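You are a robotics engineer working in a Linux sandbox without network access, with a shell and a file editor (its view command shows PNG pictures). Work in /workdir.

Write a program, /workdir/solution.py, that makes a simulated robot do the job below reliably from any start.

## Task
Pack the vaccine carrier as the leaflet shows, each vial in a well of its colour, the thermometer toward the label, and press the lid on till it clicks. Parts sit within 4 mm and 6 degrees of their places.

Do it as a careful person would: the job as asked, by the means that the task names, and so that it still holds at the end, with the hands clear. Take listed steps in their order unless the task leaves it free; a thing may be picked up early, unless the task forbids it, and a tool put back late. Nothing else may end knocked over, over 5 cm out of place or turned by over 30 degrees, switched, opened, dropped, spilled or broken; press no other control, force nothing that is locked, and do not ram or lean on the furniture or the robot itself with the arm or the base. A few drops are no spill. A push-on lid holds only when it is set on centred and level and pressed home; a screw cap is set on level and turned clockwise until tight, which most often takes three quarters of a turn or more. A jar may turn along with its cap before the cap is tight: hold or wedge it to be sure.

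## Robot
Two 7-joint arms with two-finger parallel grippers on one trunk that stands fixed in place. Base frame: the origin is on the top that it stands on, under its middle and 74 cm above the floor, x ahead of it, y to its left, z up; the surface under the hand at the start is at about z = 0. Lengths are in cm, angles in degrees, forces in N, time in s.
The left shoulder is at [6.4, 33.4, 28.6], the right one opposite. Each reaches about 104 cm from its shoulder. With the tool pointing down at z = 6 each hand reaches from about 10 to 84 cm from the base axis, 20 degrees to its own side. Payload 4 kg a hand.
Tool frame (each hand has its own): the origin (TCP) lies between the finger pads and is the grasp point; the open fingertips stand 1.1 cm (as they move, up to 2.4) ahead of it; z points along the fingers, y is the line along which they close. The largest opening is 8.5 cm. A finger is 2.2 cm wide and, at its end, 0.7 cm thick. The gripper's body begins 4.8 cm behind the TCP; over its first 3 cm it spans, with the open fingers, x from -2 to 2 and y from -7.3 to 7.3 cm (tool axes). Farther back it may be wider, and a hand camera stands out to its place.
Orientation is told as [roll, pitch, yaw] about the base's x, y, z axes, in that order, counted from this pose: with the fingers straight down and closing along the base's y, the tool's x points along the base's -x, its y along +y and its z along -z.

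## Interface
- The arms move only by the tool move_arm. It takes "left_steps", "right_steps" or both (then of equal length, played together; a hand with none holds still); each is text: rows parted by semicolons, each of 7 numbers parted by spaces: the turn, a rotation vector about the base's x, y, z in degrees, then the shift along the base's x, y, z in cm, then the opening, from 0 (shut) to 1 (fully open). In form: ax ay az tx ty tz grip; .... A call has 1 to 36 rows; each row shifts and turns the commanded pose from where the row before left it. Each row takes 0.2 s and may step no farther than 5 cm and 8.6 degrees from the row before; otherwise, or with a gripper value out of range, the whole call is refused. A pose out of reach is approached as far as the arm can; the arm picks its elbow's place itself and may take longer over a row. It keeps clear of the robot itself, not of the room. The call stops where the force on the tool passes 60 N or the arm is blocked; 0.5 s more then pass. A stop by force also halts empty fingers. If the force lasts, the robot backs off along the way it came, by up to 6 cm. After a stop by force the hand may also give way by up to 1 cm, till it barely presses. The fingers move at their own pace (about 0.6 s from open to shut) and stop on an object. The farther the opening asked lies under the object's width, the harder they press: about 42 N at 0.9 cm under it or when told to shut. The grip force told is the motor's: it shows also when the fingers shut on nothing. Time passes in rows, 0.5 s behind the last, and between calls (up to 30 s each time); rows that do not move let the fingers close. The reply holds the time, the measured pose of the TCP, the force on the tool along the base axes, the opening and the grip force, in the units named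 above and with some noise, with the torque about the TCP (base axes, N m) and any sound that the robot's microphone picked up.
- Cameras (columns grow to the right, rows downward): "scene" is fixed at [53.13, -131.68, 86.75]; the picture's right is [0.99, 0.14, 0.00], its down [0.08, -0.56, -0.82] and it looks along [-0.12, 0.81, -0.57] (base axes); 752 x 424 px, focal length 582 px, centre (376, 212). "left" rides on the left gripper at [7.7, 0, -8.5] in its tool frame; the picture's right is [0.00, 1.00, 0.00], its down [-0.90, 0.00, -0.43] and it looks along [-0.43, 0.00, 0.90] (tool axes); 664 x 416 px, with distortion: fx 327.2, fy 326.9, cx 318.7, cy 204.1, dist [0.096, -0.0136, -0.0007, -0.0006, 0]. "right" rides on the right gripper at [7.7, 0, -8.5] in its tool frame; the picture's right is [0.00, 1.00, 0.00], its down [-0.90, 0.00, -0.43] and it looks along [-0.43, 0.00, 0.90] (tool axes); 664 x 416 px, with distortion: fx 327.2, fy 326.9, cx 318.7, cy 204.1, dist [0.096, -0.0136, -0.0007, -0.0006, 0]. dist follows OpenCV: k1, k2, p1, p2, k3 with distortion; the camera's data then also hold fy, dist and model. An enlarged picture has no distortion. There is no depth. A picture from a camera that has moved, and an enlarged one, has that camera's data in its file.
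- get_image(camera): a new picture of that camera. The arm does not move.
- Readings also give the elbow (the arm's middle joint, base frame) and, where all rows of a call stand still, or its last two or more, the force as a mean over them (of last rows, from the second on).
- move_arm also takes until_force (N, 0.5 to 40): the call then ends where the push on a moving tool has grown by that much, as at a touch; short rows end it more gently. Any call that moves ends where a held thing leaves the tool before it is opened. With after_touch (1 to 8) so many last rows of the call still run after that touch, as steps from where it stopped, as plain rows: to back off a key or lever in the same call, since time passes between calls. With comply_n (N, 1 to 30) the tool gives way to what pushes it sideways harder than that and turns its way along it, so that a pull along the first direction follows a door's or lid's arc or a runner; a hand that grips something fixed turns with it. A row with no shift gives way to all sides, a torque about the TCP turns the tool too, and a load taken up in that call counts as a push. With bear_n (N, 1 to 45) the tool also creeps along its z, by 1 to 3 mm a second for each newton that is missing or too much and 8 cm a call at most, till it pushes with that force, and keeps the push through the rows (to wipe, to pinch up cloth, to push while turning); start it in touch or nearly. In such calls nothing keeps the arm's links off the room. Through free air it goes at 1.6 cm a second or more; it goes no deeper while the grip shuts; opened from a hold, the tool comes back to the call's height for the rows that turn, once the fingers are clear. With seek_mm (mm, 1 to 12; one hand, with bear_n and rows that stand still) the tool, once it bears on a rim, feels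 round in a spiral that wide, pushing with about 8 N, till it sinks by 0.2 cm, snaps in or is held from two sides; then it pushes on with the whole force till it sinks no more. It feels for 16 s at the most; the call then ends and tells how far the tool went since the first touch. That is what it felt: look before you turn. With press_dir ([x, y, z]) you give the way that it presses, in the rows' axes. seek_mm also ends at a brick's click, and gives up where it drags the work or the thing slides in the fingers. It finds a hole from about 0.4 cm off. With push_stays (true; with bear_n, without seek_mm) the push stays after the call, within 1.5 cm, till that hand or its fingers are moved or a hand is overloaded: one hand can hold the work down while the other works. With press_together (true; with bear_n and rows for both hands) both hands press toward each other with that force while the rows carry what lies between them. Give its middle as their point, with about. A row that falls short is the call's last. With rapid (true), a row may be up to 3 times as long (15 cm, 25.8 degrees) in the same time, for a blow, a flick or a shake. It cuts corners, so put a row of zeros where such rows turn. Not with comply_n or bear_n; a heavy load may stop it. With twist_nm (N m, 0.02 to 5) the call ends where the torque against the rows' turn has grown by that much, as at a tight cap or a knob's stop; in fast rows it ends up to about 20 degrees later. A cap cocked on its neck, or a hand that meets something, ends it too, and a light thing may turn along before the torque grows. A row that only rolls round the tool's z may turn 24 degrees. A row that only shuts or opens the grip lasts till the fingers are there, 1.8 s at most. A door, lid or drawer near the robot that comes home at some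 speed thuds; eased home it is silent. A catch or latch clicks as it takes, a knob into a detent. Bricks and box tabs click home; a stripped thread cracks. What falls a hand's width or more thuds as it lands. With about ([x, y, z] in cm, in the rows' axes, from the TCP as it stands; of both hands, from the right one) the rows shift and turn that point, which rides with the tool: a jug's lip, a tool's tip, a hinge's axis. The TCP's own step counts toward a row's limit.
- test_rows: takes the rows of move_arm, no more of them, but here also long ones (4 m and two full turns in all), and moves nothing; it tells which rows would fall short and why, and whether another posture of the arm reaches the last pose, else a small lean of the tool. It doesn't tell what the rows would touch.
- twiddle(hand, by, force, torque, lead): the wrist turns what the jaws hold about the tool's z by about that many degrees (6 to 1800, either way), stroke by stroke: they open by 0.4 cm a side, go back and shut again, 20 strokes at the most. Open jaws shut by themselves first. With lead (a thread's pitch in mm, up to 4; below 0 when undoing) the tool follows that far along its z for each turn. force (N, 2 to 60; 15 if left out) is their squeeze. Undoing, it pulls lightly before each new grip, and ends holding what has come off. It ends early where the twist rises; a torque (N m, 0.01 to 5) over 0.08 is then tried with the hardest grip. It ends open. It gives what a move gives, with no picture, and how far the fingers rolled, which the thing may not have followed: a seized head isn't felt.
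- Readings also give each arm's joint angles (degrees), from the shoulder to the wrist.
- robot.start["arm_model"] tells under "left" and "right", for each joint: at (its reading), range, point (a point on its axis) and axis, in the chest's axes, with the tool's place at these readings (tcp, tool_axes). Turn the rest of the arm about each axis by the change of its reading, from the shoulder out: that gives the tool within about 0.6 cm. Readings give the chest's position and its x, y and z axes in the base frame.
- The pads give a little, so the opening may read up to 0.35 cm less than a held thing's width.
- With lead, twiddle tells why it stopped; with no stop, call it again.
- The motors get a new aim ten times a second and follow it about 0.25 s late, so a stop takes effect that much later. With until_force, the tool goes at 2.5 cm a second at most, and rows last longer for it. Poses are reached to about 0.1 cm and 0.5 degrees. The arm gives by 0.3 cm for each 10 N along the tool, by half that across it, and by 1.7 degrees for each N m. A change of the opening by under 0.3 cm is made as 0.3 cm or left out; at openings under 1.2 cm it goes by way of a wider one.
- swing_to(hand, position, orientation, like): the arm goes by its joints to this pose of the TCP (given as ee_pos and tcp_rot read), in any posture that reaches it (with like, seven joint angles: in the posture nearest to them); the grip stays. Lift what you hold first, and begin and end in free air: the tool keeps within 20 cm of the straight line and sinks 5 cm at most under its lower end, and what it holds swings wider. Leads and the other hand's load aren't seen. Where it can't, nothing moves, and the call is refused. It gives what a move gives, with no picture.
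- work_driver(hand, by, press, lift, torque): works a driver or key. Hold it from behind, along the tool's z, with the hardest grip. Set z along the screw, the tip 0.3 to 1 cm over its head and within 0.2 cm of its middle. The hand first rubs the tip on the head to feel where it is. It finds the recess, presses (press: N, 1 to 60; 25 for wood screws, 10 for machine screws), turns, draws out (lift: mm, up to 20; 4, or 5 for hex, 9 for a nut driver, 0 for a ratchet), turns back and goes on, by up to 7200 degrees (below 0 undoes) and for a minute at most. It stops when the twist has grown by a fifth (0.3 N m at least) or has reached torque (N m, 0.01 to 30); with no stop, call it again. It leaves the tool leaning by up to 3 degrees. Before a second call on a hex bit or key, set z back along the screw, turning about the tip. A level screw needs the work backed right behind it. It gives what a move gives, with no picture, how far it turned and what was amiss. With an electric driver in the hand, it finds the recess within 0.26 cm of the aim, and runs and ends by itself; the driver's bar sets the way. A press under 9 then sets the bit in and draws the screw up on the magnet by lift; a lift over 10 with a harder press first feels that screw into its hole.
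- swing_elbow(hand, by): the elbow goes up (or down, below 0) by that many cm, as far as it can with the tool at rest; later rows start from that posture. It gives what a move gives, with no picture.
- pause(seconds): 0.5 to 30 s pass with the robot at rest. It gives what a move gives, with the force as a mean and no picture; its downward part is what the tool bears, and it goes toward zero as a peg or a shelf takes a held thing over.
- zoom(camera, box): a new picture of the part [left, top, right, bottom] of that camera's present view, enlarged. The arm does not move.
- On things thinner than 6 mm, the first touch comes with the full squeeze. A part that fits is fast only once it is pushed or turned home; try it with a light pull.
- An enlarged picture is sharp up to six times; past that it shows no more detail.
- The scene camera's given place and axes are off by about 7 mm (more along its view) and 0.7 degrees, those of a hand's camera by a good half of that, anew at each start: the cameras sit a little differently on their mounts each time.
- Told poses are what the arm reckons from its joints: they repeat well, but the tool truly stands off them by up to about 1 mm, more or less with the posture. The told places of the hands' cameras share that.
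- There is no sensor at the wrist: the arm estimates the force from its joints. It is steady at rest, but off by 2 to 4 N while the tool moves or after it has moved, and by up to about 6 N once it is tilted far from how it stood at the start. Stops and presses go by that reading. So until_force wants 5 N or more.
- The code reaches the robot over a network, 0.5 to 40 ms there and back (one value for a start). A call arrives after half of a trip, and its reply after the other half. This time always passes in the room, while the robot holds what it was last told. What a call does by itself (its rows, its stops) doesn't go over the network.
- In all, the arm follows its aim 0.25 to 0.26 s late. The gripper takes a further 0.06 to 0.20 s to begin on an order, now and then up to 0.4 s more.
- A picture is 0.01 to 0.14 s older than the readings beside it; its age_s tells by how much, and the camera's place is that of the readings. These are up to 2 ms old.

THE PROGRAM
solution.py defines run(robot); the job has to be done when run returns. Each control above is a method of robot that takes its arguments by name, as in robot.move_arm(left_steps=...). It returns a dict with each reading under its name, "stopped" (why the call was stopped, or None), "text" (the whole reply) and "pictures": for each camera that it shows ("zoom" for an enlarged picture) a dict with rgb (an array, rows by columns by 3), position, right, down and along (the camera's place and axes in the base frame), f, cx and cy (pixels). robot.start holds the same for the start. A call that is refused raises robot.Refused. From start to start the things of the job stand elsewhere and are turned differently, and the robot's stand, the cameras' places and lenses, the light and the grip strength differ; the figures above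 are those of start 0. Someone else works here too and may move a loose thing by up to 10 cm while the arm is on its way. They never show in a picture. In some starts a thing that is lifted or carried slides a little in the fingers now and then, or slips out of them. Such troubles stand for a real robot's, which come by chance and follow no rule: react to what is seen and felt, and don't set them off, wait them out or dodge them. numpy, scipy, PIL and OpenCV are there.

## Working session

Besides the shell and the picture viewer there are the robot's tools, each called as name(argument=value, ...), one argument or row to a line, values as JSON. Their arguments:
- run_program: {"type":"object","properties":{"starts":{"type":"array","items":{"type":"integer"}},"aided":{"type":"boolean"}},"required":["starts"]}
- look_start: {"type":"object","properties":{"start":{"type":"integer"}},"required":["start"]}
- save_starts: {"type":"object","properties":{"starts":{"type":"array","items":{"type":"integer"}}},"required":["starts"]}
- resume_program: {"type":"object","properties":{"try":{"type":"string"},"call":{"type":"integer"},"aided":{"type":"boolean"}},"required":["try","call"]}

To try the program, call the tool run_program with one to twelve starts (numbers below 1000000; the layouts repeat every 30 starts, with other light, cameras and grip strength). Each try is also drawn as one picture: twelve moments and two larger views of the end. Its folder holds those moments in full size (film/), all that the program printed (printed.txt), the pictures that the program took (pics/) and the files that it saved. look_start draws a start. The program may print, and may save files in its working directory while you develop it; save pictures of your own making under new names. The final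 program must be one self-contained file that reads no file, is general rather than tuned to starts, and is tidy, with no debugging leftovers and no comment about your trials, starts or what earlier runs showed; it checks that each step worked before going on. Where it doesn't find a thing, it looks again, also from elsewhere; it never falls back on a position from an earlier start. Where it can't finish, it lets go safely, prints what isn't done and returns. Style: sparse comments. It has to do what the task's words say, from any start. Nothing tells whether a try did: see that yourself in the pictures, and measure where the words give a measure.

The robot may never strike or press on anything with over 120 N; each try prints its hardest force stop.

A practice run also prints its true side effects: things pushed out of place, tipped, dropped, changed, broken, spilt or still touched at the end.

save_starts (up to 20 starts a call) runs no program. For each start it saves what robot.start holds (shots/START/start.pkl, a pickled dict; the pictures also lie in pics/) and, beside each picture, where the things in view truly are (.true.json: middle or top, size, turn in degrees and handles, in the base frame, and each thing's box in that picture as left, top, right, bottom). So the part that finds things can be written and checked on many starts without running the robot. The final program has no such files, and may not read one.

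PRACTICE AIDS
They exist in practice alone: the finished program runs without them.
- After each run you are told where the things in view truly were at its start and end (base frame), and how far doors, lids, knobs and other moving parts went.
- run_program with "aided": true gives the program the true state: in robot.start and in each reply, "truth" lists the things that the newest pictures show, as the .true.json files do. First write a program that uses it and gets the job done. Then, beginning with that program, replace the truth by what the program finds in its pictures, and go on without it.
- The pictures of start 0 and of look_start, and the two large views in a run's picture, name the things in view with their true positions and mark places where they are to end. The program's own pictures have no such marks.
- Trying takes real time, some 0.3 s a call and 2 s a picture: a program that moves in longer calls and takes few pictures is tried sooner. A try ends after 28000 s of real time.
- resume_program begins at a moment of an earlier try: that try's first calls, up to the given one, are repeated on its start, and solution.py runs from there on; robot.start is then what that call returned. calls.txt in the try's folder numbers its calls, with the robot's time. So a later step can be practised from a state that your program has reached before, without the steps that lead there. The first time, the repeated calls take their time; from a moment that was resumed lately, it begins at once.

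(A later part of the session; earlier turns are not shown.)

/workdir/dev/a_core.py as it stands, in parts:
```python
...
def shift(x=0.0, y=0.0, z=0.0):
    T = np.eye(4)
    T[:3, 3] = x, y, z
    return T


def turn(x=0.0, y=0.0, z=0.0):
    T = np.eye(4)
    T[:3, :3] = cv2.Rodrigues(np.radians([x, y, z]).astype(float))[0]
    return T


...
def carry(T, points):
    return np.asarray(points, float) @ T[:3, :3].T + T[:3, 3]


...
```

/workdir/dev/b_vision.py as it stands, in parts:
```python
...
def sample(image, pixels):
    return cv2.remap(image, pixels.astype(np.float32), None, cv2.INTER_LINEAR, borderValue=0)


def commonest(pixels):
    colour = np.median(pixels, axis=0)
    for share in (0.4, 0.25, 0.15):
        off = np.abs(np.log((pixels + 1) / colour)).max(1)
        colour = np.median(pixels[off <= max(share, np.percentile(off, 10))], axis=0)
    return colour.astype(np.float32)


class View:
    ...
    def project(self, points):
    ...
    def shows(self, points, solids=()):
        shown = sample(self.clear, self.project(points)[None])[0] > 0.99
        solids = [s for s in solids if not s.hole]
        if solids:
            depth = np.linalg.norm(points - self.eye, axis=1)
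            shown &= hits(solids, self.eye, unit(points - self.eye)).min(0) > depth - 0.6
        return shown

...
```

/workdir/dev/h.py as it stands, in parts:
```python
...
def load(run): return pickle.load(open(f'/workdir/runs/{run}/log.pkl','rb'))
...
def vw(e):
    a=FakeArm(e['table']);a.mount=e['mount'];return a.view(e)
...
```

run_program(
  starts=[130,131,132,133,134,135,136,137,138,139,140,141],
)

```text
start 130: the program ran to its end; ended at 2930 s after 1010 calls; force stops 0; side effects: none; picture: runs/065_start130/film.png
truly, at the start (base frame, cm): ice pack middle [46.9, -26.2, 5.2], turned 43.0 degrees; ice pack middle [51.0, -30.5, 5.2], turned 43.0 degrees; ice pack middle [55.2, -34.9, 5.2], turned 43.0 degrees; ice pack middle [65.8, -45.6, 4.8], turned -8.0 degrees; vial insert middle [10.4, -11.6, 3.6], turned 150.0 degrees; vaccine vial middle [42.8, -16.9, 2.5], turned 141.0 degrees; vaccine vial middle [16.5, -0.5, 2.5], turned 38.0 degrees; diluent vial middle [16.0, 14.3, 2.5], turned -124.0 degrees; diluent vial middle [56.4, -0.3, 2.5], turned 152.0 degrees; thermometer middle [13.8, 7.4, 3.4], turned 42.0 degrees; foam pad middle [39.9, -52.9, 1.7], turned 58.0 degrees; carrier lid middle [35.2, 8.5, 4.6], turned -51.0 degrees; leaflet middle [70.4, -22.8, 13.3], turned -50.0 degrees; vaccine carrier middle [27.9, -21.6, 4.9], turned -45.0 degrees; ice pack rack middle [53.1, -32.7, 1.3], turned -47.0 degrees
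truly, at the end (base frame, cm): ice pack middle [46.9, -26.2, 5.2], turned 43.0 degrees; ice pack middle [51.0, -30.5, 5.2], turned 43.0 degrees; ice pack middle [55.2, -34.9, 5.2], turned 43.0 degrees; ice pack middle [65.8, -45.6, 4.8], turned -8.0 degrees; vial insert middle [10.4, -11.6, 3.6], turned 150.0 degrees; vaccine vial middle [42.8, -16.9, 2.5], turned 141.0 degrees; vaccine vial middle [16.5, -0.5, 2.5], turned 38.0 degrees; diluent vial middle [16.0, 14.3, 2.5], turned -124.0 degrees; diluent vial middle [56.4, -0.3, 2.5], turned 152.0 degrees; thermometer middle [13.8, 7.4, 3.4], turned 42.0 degrees; foam pad middle [39.9, -52.9, 1.7], turned 58.0 degrees; carrier lid middle [35.2, 8.5, 4.6], turned -51.0 degrees
Setback: no ice pack is to be seen.
Setback: no ice pack is to be seen.
Setback: no ice pack is to be seen.
Setback: no ice pack is to be seen.
Setback: no ice pack is to be seen.
Setback: no ice pack is to be seen.
Setback: no ice pack is to be seen.
Setback: no ice pack is to be seen.
Setback: no ice pack is to be seen.
Setback: no ice pack is to be seen.
Setback: no ice pack is to be seen.
Setback: no ice pack is to be seen.
Setback: no ice pack is to be seen.
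Setback: no ice pack is to be seen.
Setback: no ice pack is to be seen.
Setback: no ice pack is to be seen.
Setback: no ice pack is to be seen.
Setback: no ice pack is to be seen.
Setback: no ice pack is to be seen.
Giving up. Not packed: ice pack, ice pack, ice pack, ice pack, vial insert, vaccine vial, vaccine vial, diluent vial, diluent vial, thermometer, foam pad, lid

start 131: the program ran to its end; ended at 720 s after 427 calls; force stops 0; side effects: none; picture: runs/065_start131/film.png
truly, at the start (base frame, cm): ice pack middle [46.2, -26.7, 5.2], turned 38.0 degrees; ice pack middle [49.9, -31.5, 5.2], turned 38.0 degrees; ice pack middle [60.3, -53.7, 4.8], turned -146.0 degrees; ice pack middle [57.2, -41.0, 5.2], turned 38.0 degrees; vial insert middle [13.0, -7.5, 3.6], turned -47.0 degrees; vaccine vial middle [48.6, -14.3, 2.5], turned -19.0 degrees; vaccine vial middle [27.2, 20.6, 2.5], turned 151.0 degrees; diluent vial middle [8.0, 1.3, 2.5], turned -159.0 degrees; diluent vial middle [26.8, 3.6, 2.5], turned 46.0 degrees; thermometer middle [17.4, 4.4, 3.4], turned 45.0 degrees; foam pad middle [30.3, -45.6, 1.7], turned -79.0 degrees; carrier lid middle [41.1, 10.0, 4.6], turned -51.0 degrees; ice pack rack middle [51.7, -33.8, 1.3], turned -52.0 degrees; vaccine carrier middle [31.5, -18.0, 4.9], turned -45.0 degrees; leaflet middle [77.4, -23.7, 13.3], turned -53.0 degrees
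truly, at the end (base frame, cm): ice pack middle [26.7, -13.3, 6.8], turned 45.0 degrees; ice pack middle [26.7, -22.9, 6.8], turned -45.0 degrees; vaccine vial middle [27.8, -18.0, 4.9], turned -78.0 degrees; carrier lid middle [31.5, -18.0, 13.3], turned 135.0 degrees; vaccine carrier middle [31.5, -18.0, 4.9], turned -45.0 degrees; ice pack rack middle [51.7, -33.8, 1.3], turned -52.0 degrees
Setback: the diluent vial is not where it was.
The carrier is packed and its lid has clicked shut.

start 132: the program ran to its end; ended at 764 s after 429 calls; force stops 0; side effects: none; picture: runs/065_start132/film.png
truly, at the start (base frame, cm): ice pack middle [49.0, -25.0, 5.2], turned 49.0 degrees; ice pack middle [53.5, -29.0, 5.2], turned 49.0 degrees; ice pack middle [64.5, -51.4, 4.8], turned 70.0 degrees; ice pack middle [62.6, -36.9, 5.2], turned 49.0 degrees; vial insert middle [14.2, -9.7, 3.6], turned -43.0 degrees; vaccine vial middle [48.6, -4.9, 2.5], turned 133.0 degrees; vaccine vial middle [23.4, 17.7, 2.5], turned 77.0 degrees; diluent vial middle [8.8, -2.8, 2.5], turned -55.0 degrees; diluent vial middle [14.3, 17.8, 2.5], turned -150.0 degrees; thermometer middle [16.3, 0.5, 3.4], turned 23.0 degrees; foam pad middle [40.2, -41.3, 1.7], turned -71.0 degrees; carrier lid middle [43.8, 12.6, 4.6], turned 42.0 degrees; ice pack rack middle [55.8, -30.9, 1.3], turned -41.0 degrees; vaccine carrier middle [31.5, -18.0, 4.9], turned -45.0 degrees; leaflet middle [76.7, -24.5, 13.3], turned -47.0 degrees
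truly, at the end (base frame, cm): ice pack middle [26.7, -22.9, 6.8], turned 135.0 degrees; ice pack middle [26.7, -13.2, 6.8], turned -135.0 degrees; ice pack middle [36.3, -22.9, 6.8], turned 45.0 degrees; ice pack middle [36.3, -13.1, 6.8], turned -45.0 degrees; vaccine vial middle [27.6, -18.1, 4.9], turned -147.0 degrees; foam pad middle [31.3, -18.0, 11.4], turned 135.0 degrees; carrier lid middle [31.5, -18.0, 13.3], turned 135.0 degrees; vaccine carrier middle [31.5, -18.0, 4.9], turned -45.0 degrees; ice pack rack middle [55.8, -30.9, 1.3], turned -41.0 degrees
Setback: the ice pack slipped out of the fingers.
The carrier is packed and its lid has clicked shut.

start 133: the program ran to its end; ended at 832 s after 454 calls; force stops 0; side effects: none; picture: runs/065_start133/film.png
truly, at the start (base frame, cm): ice pack middle [30.5, -39.8, 4.8], turned -70.0 degrees; ice pack middle [48.2, -41.4, 4.8], turned -150.0 degrees; ice pack middle [61.0, -49.5, 4.8], turned 28.0 degrees; ice pack middle [63.4, -34.8, 5.2], turned 44.0 degrees; vial insert middle [10.9, -12.5, 3.6], turned -34.0 degrees; vaccine vial middle [24.8, 19.1, 2.5], turned -124.0 degrees; vaccine vial middle [26.5, 2.4, 2.5], turned 64.0 degrees; diluent vial middle [21.8, -1.3, 2.5], turned -6.0 degrees; diluent vial middle [20.7, 12.2, 2.5], turned 160.0 degrees; thermometer middle [12.9, -0.9, 3.4], turned 35.0 degrees; foam pad middle [41.0, -34.5, 1.7], turned -38.0 degrees; carrier lid middle [40.6, 10.0, 4.6], turned -146.0 degrees; vaccine carrier middle [31.5, -18.0, 4.9], turned -45.0 degrees; leaflet middle [73.6, -18.6, 13.3], turned -51.0 degrees
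truly, at the end (base frame, cm): ice pack middle [36.3, -13.2, 6.8], turned 135.0 degrees; ice pack middle [26.7, -13.1, 6.8], turned 45.0 degrees; ice pack middle [36.4, -22.8, 6.8], turned -135.0 degrees; foam pad middle [31.5, -18.1, 11.4], turned -135.0 degrees; carrier lid middle [31.5, -18.0, 13.3], turned -45.0 degrees; vaccine carrier middle [31.5, -18.0, 4.9], turned -45.0 degrees; ice pack rack middle [57.2, -28.3, 1.3], turned -47.0 degrees
Setback: the foam pad is not where it was.
The carrier is packed and its lid has clicked shut.

start 134: the program ran to its end; ended at 763 s after 468 calls; force stops 0; side effects: none; picture: runs/065_start134/film.png
truly, at the start (base frame, cm): ice pack middle [50.6, -16.7, 5.2], turned 38.0 degrees; ice pack middle [54.3, -21.4, 5.2], turned 38.0 degrees; ice pack middle [58.0, -26.1, 5.2], turned 38.0 degrees; ice pack middle [49.6, -37.1, 4.8], turned -114.0 degrees; vial insert middle [14.4, 3.6, 3.6], turned -51.0 degrees; vaccine vial middle [26.5, 15.2, 2.5], turned -138.0 degrees; vaccine vial middle [23.4, 9.9, 2.5], turned 91.0 degrees; diluent vial middle [12.5, -15.3, 2.5], turned 165.0 degrees; diluent vial middle [29.3, 21.0, 2.5], turned 36.0 degrees; thermometer middle [18.9, 14.8, 3.4], turned -7.0 degrees; foam pad middle [38.3, -31.7, 1.7], turned -45.0 degrees; carrier lid middle [44.0, 11.6, 4.6], turned -137.0 degrees; vaccine carrier middle [31.5, -11.0, 4.9], turned -45.0 degrees; ice pack rack middle [56.1, -23.8, 1.3], turned -52.0 degrees; leaflet middle [73.0, -11.9, 13.3], turned -52.0 degrees
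truly, at the end (base frame, cm): ice pack middle [36.4, -15.7, 6.8], turned 45.0 degrees; ice pack middle [26.7, -15.8, 6.8], turned -45.0 degrees; ice pack middle [26.7, -6.1, 6.8], turned 45.0 degrees; carrier lid middle [31.5, -11.0, 13.3], turned -45.0 degrees; vaccine carrier middle [31.5, -11.0, 4.9], turned -45.0 degrees; ice pack rack middle [56.0, -23.9, 1.3], turned -52.0 degrees
Setback: the ice pack slipped out of the fingers.
Setback: the vial insert is not where it was.
The carrier is packed and its lid has clicked shut.

start 135: the program ran to its end; ended at 949 s after 488 calls; force stops 0; side effects: none; picture: runs/065_start135/film.png
truly, at the start (base frame, cm): ice pack middle [49.6, -18.8, 5.2], turned 48.0 degrees; ice pack middle [54.1, -22.8, 5.2], turned 48.0 degrees; ice pack middle [58.6, -26.7, 5.2], turned 48.0 degrees; ice pack middle [67.5, -39.9, 1.4], turned 50.0 degrees; vial insert middle [11.5, -5.2, 3.6], turned -56.0 degrees; vaccine vial middle [20.5, 13.4, 2.5], turned -41.0 degrees; vaccine vial middle [27.7, 22.0, 2.5], turned 2.0 degrees; diluent vial middle [7.4, 18.6, 2.5], turned -57.0 degrees; diluent vial middle [28.6, 29.1, 2.5], turned -7.0 degrees; thermometer middle [18.2, 7.8, 3.4], turned 47.0 degrees; foam pad middle [32.2, -37.7, 1.7], turned 174.0 degrees; carrier lid middle [44.2, 13.0, 4.6], turned 52.0 degrees; ice pack rack middle [56.3, -24.7, 1.3], turned -42.0 degrees; leaflet middle [72.0, -11.4, 13.3], turned -54.0 degrees; vaccine carrier middle [31.5, -11.0, 4.9], turned -45.0 degrees
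truly, at the end (base frame, cm): ice pack middle [36.4, -6.1, 6.8], turned 135.0 degrees; ice pack middle [36.2, -15.7, 6.8], turned -135.0 degrees; ice pack middle [26.6, -6.1, 6.8], turned -135.0 degrees; ice pack middle [26.6, -15.8, 6.8], turned -45.0 degrees; carrier lid middle [31.5, -11.0, 13.3], turned 135.0 degrees; vaccine carrier middle [31.5, -11.0, 4.9], turned -45.0 degrees; ice pack rack middle [56.3, -24.7, 1.3], turned -42.0 degrees
Setback: an ice pack lay on its side.
Setback: an ice pack lay on its side.
Setback: an ice pack lay on its side.
The carrier is packed and its lid has clicked shut.

start 136: the program ran to its end; ended at 684 s after 421 calls; force stops 0; side effects: none; picture: runs/065_start136/film.png
truly, at the start (base frame, cm): ice pack middle [50.1, -21.5, 5.2], turned 42.0 degrees; ice pack middle [68.7, -49.1, 4.8], turned 168.0 degrees; ice pack middle [20.4, -39.2, 4.8], turned -159.0 degrees; ice pack middle [62.2, -34.8, 5.2], turned 42.0 degrees; vial insert middle [8.6, -12.3, 3.6], turned -59.0 degrees; vaccine vial middle [14.7, 16.1, 2.5], turned 63.0 degrees; vaccine vial middle [28.7, 2.2, 2.5], turned -132.0 degrees; diluent vial middle [21.2, 5.6, 2.5], turned -178.0 degrees; diluent vial middle [22.0, 11.8, 2.5], turned 77.0 degrees; thermometer middle [16.1, -2.4, 3.4], turned 11.0 degrees; foam pad middle [38.3, -49.1, 1.7], turned -85.0 degrees; carrier lid middle [43.5, 10.8, 4.6], turned -134.0 degrees; leaflet middle [73.6, -18.6, 13.3], turned -51.0 degrees; ice pack rack middle [56.1, -28.1, 1.3], turned -48.0 degrees; vaccine carrier middle [31.5, -18.0, 4.9], turned -45.0 degrees
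truly, at the end (base frame, cm): ice pack middle [36.3, -13.3, 6.8], turned 135.0 degrees; ice pack middle [36.3, -22.9, 6.8], turned -135.0 degrees; carrier lid middle [31.5, -18.0, 13.3], turned -45.0 degrees; vaccine carrier middle [31.5, -18.0, 4.9], turned -45.0 degrees; ice pack rack middle [56.2, -28.1, 1.3], turned -48.0 degrees
The carrier is packed and its lid has clicked shut.

start 137: the program ran to its end; ended at 766 s after 434 calls; force stops 0; side effects: none; picture: runs/065_start137/film.png
truly, at the start (base frame, cm): ice pack middle [52.6, -18.9, 5.2], turned 46.0 degrees; ice pack middle [57.0, -23.0, 5.2], turned 46.0 degrees; ice pack middle [55.6, -39.0, 4.8], turned 170.0 degrees; ice pack middle [62.9, -50.2, 4.8], turned 44.0 degrees; vial insert middle [11.9, -8.0, 3.6], turned -38.0 degrees; vaccine vial middle [33.2, 22.7, 2.5], turned -54.0 degrees; vaccine vial middle [24.8, 3.0, 2.5], turned 16.0 degrees; diluent vial middle [17.8, 18.3, 2.5], turned -128.0 degrees; diluent vial middle [8.3, 3.5, 2.5], turned -60.0 degrees; thermometer middle [23.7, 17.2, 3.4], turned 6.0 degrees; foam pad middle [25.2, -34.6, 1.7], turned -139.0 degrees; carrier lid middle [45.9, 13.8, 4.6], turned -48.0 degrees; ice pack rack middle [59.1, -25.1, 1.3], turned -44.0 degrees; vaccine carrier middle [35.0, -14.5, 4.9], turned -45.0 degrees; leaflet middle [75.1, -12.9, 13.3], turned -52.0 degrees
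truly, at the end (base frame, cm): ice pack middle [39.8, -19.2, 6.8], turned 45.0 degrees; ice pack middle [30.2, -19.2, 6.8], turned -45.0 degrees; ice pack middle [39.8, -9.6, 6.8], turned -45.0 degrees; ice pack middle [30.2, -9.6, 6.8], turned 45.0 degrees; vial insert middle [35.0, -14.4, 5.6], turned -45.0 degrees; foam pad middle [35.1, -14.4, 11.4], turned -135.0 degrees; carrier lid middle [35.0, -14.5, 13.3], turned 135.0 degrees; vaccine carrier middle [35.0, -14.5, 4.9], turned -45.0 degrees; ice pack rack middle [59.1, -25.1, 1.3], turned -44.0 degrees
Setback: the foam pad is not where it was.
The carrier is packed and its lid has clicked shut.

start 138: the program ran to its end; ended at 644 s after 388 calls; force stops 0; side effects: none; picture: runs/065_start138/film.png
truly, at the start (base frame, cm): ice pack middle [40.1, -34.1, 5.2], turned -2.0 degrees; ice pack middle [55.5, -12.9, 4.8], turned 112.0 degrees; ice pack middle [39.7, -46.1, 5.2], turned -2.0 degrees; ice pack middle [26.3, -51.8, 4.8], turned -155.0 degrees; vial insert middle [20.4, 3.4, 3.6], turned 173.0 degrees; vaccine vial middle [37.9, -0.6, 2.5], turned -75.0 degrees; vaccine vial middle [48.7, -10.8, 2.5], turned -122.0 degrees; diluent vial middle [45.1, -4.9, 2.5], turned 65.0 degrees; diluent vial middle [63.7, -14.4, 2.5], turned -102.0 degrees; thermometer middle [36.6, 15.6, 3.4], turned -5.0 degrees; foam pad middle [24.1, -40.0, 1.7], turned 165.0 degrees; carrier lid middle [56.7, 11.6, 4.6], turned -7.0 degrees; leaflet middle [58.9, -45.2, 13.3], turned -96.0 degrees; ice pack rack middle [39.8, -43.1, 1.3], turned -92.0 degrees; vaccine carrier middle [29.5, -15.0, 4.9], turned -90.0 degrees
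truly, at the end (base frame, cm): ice pack middle [29.4, -8.2, 6.8], turned -180.0 degrees; ice pack middle [36.4, -14.9, 6.8], turned 90.0 degrees; vaccine vial middle [32.2, -12.3, 4.9], turned 55.0 degrees; vaccine vial middle [26.8, -12.2, 4.9], turned -77.0 degrees; diluent vial middle [26.7, -17.6, 4.9], turned 142.0 degrees; diluent vial middle [32.2, -17.7, 4.9], turned -103.0 degrees; thermometer middle [26.4, -14.9, 5.8], turned -1.0 degrees; carrier lid middle [29.5, -15.0, 13.3], turned -90.0 degrees; vaccine carrier middle [29.5, -15.0, 4.9], turned -90.0 degrees; ice pack rack middle [39.8, -43.1, 1.3], turned -92.0 degrees
The carrier is packed and its lid has clicked shut.

start 139: the program ran to its end; ended at 680 s after 397 calls; force stops 0; side effects: none; picture: runs/065_start139/film.png
truly, at the start (base frame, cm): ice pack middle [53.2, -19.2, 5.2], turned 50.0 degrees; ice pack middle [59.9, 3.8, 4.8], turned 18.0 degrees; ice pack middle [54.7, -43.9, 4.8], turned -152.0 degrees; ice pack middle [72.7, -44.7, 4.8], turned 74.0 degrees; vial insert middle [14.3, -6.0, 3.6], turned -44.0 degrees; vaccine vial middle [29.1, 4.2, 2.5], turned 4.0 degrees; vaccine vial middle [24.0, 17.1, 2.5], turned -92.0 degrees; diluent vial middle [20.0, -18.7, 2.5], turned 142.0 degrees; diluent vial middle [14.3, 12.2, 2.5], turned 170.0 degrees; thermometer middle [19.3, 10.7, 3.4], turned 36.0 degrees; foam pad middle [42.9, -34.9, 1.7], turned -31.0 degrees; carrier lid middle [45.9, 12.4, 4.6], turned -43.0 degrees; vaccine carrier middle [35.0, -14.5, 4.9], turned -45.0 degrees; ice pack rack middle [60.1, -24.9, 1.3], turned -40.0 degrees
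truly, at the end (base frame, cm): ice pack middle [30.2, -9.6, 6.8], turned 45.0 degrees; ice pack middle [30.2, -19.3, 6.8], turned 135.0 degrees; ice pack middle [39.9, -9.7, 6.8], turned -45.0 degrees; ice pack middle [39.9, -19.3, 6.8], turned 45.0 degrees; vial insert middle [35.1, -14.5, 5.6], turned -45.0 degrees; vaccine vial middle [35.1, -10.7, 4.9], turned 124.0 degrees; vaccine vial middle [31.3, -14.5, 4.9], turned -80.0 degrees; diluent vial middle [38.9, -14.5, 4.9], turned 102.0 degrees; diluent vial middle [35.1, -18.3, 4.9], turned -84.0 degrees; thermometer middle [32.9, -16.7, 5.8], turned -135.0 degrees; foam pad middle [35.1, -14.6, 11.4], turned 45.0 degrees; carrier lid middle [35.0, -14.5, 13.3], turned 135.0 degrees; vaccine carrier middle [35.0, -14.5, 4.9], turned -45.0 degrees; ice pack rack middle [60.1, -24.9, 1.3], turned -40.0 degrees
The carrier is packed and its lid has clicked shut.

start 140: the program ran to its end; ended at 696 s after 411 calls; force stops 0; side effects: none; picture: runs/065_start140/film.png
truly, at the start (base frame, cm): ice pack middle [50.1, -21.8, 5.2], turned 42.0 degrees; ice pack middle [48.3, -45.0, 4.8], turned -113.0 degrees; ice pack middle [50.9, -29.0, 5.1], turned -140.0 degrees; ice pack middle [61.0, -51.8, 4.8], turned 73.0 degrees; vial insert middle [10.3, -7.1, 3.6], turned -54.0 degrees; vaccine vial middle [0.1, 12.2, 2.5], turned 33.0 degrees; vaccine vial middle [21.2, -28.9, 2.5], turned 171.0 degrees; diluent vial middle [26.0, 17.0, 2.5], turned 176.0 degrees; diluent vial middle [6.7, 12.5, 2.5], turned 158.0 degrees; thermometer middle [16.6, 3.4, 3.4], turned 40.0 degrees; foam pad middle [37.5, -39.2, 1.7], turned 45.0 degrees; carrier lid middle [41.3, 8.3, 4.6],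 turned -142.0 degrees; vaccine carrier middle [31.5, -18.0, 4.9], turned -45.0 degrees; leaflet middle [73.6, -18.6, 13.3], turned -51.0 degrees
truly, at the end (base frame, cm): ice pack middle [26.7, -13.2, 6.8], turned 45.0 degrees; ice pack middle [36.4, -22.9, 6.8], turned -135.0 degrees; ice pack middle [26.7, -22.8, 6.8], turned 135.0 degrees; ice pack middle [36.3, -13.2, 6.8], turned 135.0 degrees; vial insert middle [31.6, -18.1, 5.6], turned -45.0 degrees; vaccine vial middle [31.6, -14.3, 4.9], turned -72.0 degrees; vaccine vial middle [27.8, -18.2, 4.9], turned 111.0 degrees; diluent vial middle [35.5, -18.1, 4.9], turned -123.0 degrees; diluent vial middle [31.6, -21.9, 4.9], turned -112.0 degrees; thermometer middle [29.4, -20.3, 5.8], turned 44.0 degrees; foam pad middle [31.5, -18.0, 11.4], turned -45.0 degrees; carrier lid middle [31.5, -18.0, 13.3], turned -45.0 degrees; vaccine carrier middle [31.5, -18.0, 4.9], turned -45.0 degrees; ice pack rack middle [56.1, -28.5, 1.3], turned -48.0 degrees
The carrier is packed and its lid has clicked shut.

start 141: the program ran to its end; ended at 747 s after 435 calls; force stops 0; side effects: none; picture: runs/065_start141/film.png
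truly, at the start (base frame, cm): ice pack middle [39.7, -36.2, 5.2], turned -7.0 degrees; ice pack middle [39.0, -42.2, 5.2], turned -7.0 degrees; ice pack middle [38.3, -48.1, 5.2], turned -7.0 degrees; ice pack middle [25.7, -46.1, 4.8], turned -64.0 degrees; vial insert middle [20.0, 3.0, 3.6], turned -95.0 degrees; vaccine vial middle [43.5, 12.7, 2.5], turned -169.0 degrees; vaccine vial middle [49.6, 9.1, 2.5], turned 177.0 degrees; diluent vial middle [56.7, 6.4, 2.5], turned -167.0 degrees; diluent vial middle [18.6, 15.2, 2.5], turned -134.0 degrees; thermometer middle [35.6, 18.8, 3.4], turned -7.0 degrees; foam pad middle [25.4, -33.6, 1.7], turned -84.0 degrees; carrier lid middle [55.8, -9.4, 4.6], turned -101.0 degrees; leaflet middle [58.6, -45.5, 13.3], turned -96.0 degrees; ice pack rack middle [38.6, -45.1, 1.3], turned -97.0 degrees; vaccine carrier middle [29.5, -15.0, 4.9], turned -90.0 degrees
truly, at the end (base frame, cm): ice pack middle [29.4, -8.1, 6.8], turned -180.0 degrees; vaccine vial middle [26.7, -12.1, 4.9], turned -4.0 degrees; vaccine vial middle [32.1, -12.2, 4.9], turned 42.0 degrees; diluent vial middle [26.8, -17.6, 4.9], turned 88.0 degrees; thermometer middle [26.3, -14.9, 5.8], turned 180.0 degrees; carrier lid middle [29.5, -15.0, 13.3], turned 90.0 degrees; vaccine carrier middle [29.5, -15.0, 4.9], turned -90.0 degrees; ice pack rack middle [38.6, -45.1, 1.3], turned -97.0 degrees
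Setback: the foam pad slipped out of the fingers.
The carrier is packed and its lid has clicked shut.
```

```bash
cd /workdir/dev; head -40 ../runs/065_start130/log.txt | grep -v "^  #" | cut -c1-200; cat > t65.py <<'E'
from h import *
import sys
L=load(sys.argv[1]);ims=[]
for i in map(int,sys.argv[3:]):
    v=vw(L[i]);print(L[i]['table']);ims.append(np.hstack([v.raw[...,::-1],np.dstack([np.clip(v.paint[sys.argv[2]],0,1)*255]*3).astype(np.uint8)]))
cv2.imwrite('/tmp/v.png',np.vstack(ims))
E
python3 t65.py 065_start130 ice 0 2
```

```text
   short 3.11 0.28 [54.03, -4.1, 38.9] [54.14, -4.27, 42.0] [37.0, 52.0, -3.0, 10.0, 3.0, 118.0, 142.0] 0
calibrated right [27.92, -21.65, -0.0] 0.91 [-0.2, 0.36, -0.12] [0.43, -0.22, 0.48]
label [0.0, 0.0, 0.0, 0.15]
   found lid [35.29, 8.48, 4.6] 0.0 0.61 5
   found vial insert [10.36, -11.58, 3.6] 0.0 0.64 9
   found foam pad [39.78, -53.17, 1.65] 0.0 0.75 6
   found thermometer [13.96, 7.46, 3.4] 0.0 0.57 4
   found vaccine vial [16.46, -0.41, 2.5] 0.0 0.83 7
   found vaccine vial [42.84, -17.0, 2.5] 0.0 0.74 10
   found diluent vial [16.16, 14.41, 2.5] 0.0 0.61 3
   found diluent vial [56.48, -0.35, 2.5] 0.0 0.56 3
   found lid [35.3, 8.48, 4.6] 0.0 0.66 7
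   found vial insert [10.38, -11.56, 3.6] 0.0 0.64 12
   found foam pad [39.89, -53.04, 1.65] 0.0 0.72 10
   found thermometer [13.97, 7.45, 3.4] 0.0 0.58 7
   found vaccine vial [16.47, -0.39, 2.5] 0.0 0.82 10
   found vaccine vial [42.85, -16.97, 2.5] 0.0 0.72 14
   found diluent vial [56.54, -0.33, 2.5] 0.0 0.6 5
   found diluent vial [16.14, 14.42, 2.5] 0.0 0.62 4
None
[252.04335 241.97597 221.11786]
```

View /tmp/v.png

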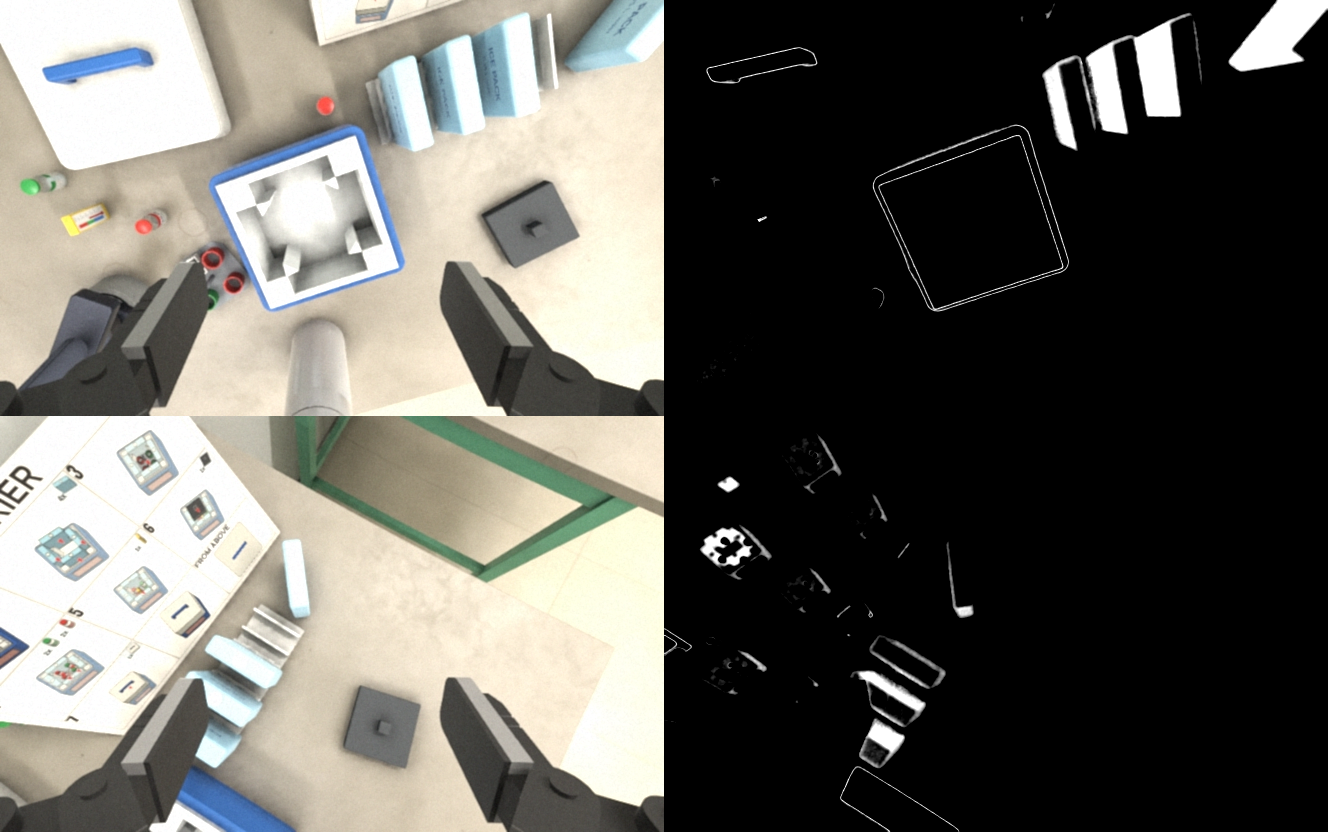

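```bash
cd /workdir/dev; cat > t66.py <<'E'
from h import *
import glob,re
L=load('065_start130')
P=[(46.9,-26.2,.4,43),(51,-30.5,.4,43),(55.2,-34.9,.4,43),(65.8,-45.6,0,-8)]
for i in range(0,13):
    v=vw(L[i]);o=[]
    for x,y,z,a in P:
        p=carry(shift(x,y,z)@turn(z=a),[[u,0,9.53] for u in(-4,-3,-2,2,3,4)]);s=v.shows(p)
        if s.sum()>3:o.append(np.median(sample(v.rgb,v.project(p[s])[None])[0],0).round().astype(int).tolist())
    print(i,commonest(v.rgb[:280:4,::4].reshape(-1,3)).round(),o)
T=[]
for d in sorted(glob.glob('/workdir/runs/0[456]*')):
    try: f=sorted(glob.glob(d+'/pics/*right.png'))[1]
    except: continue
    im=cv2.imread(f)[...,::-1].astype(np.float32);c=commonest(im[:280:4,::4].reshape(-1,3));T.append((int(c.max()),d.split('_')[-1][5:],round(float((im.max(2)>252).mean()),2)))
print(sorted(set(T))[::-1][:25]);print(sorted(set(T))[:10])
E
python3 t66.py
```

```text
0 [252. 242. 221.] [[252, 254, 254], [254, 254, 254], [254, 254, 254]]
1 [249. 236. 214.] [[239, 254, 254], [243, 255, 254], [244, 254, 254]]
2 [253. 252. 228.] [[248, 254, 254], [254, 254, 254]]
3 [245. 244. 230.] [[235, 254, 254], [239, 254, 254], [251, 254, 254]]
4 [254. 254. 253.] []
5 [193. 184. 168.] []
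6 [239. 227. 207.] [[254, 254, 254], [255, 254, 255]]
7 [211. 201. 182.] [[252, 255, 255], [255, 254, 254], [255, 255, 254]]
8 [254. 253. 241.] [[254, 254, 254], [254, 255, 254]]
9 [248. 237. 216.] [[254, 254, 254], [254, 254, 253], [254, 254, 254]]
10 [201. 192. 176.] [[250, 254, 254], [252, 255, 254], [253, 254, 254], [253, 255, 254]]
11 [200. 189. 171.] [[221, 255, 254]]
12 [213. 202. 184.] []
[(252, '130', 0.25), (216, '112', 0.05), (206, '5', 0.01), (188, '88', 0.07), (186, '83', 0.05), (180, '118', 0.06), (178, '137', 0.01), (175, '42', 0.07), (175, '124', 0.02), (175, '113', 0.01), (173, '123', 0.05), (172, '41', 0.06), (172, '134', 0.0), (171, '34', 0.0), (170, '5', 0.01), (170, '126', 0.0), (168, '1', 0.0), (166, '132', 0.0), (165, '73', 0.02), (165, '61', 0.0), (165, '32', 0.0), (165, '110', 0.01), (164, '70', 0.0), (163, '117', 0.0), (163, '115', 0.01)]
[(117, '111', 0.0), (120, '131', 0.0), (123, '139', 0.0), (126, '17', 0.0), (127, '111', 0.0), (128, '10', 0.0), (128, '111', 0.0), (129, '77', 0.0), (129, '90', 0.0), (131, '92', 0.0)]
```

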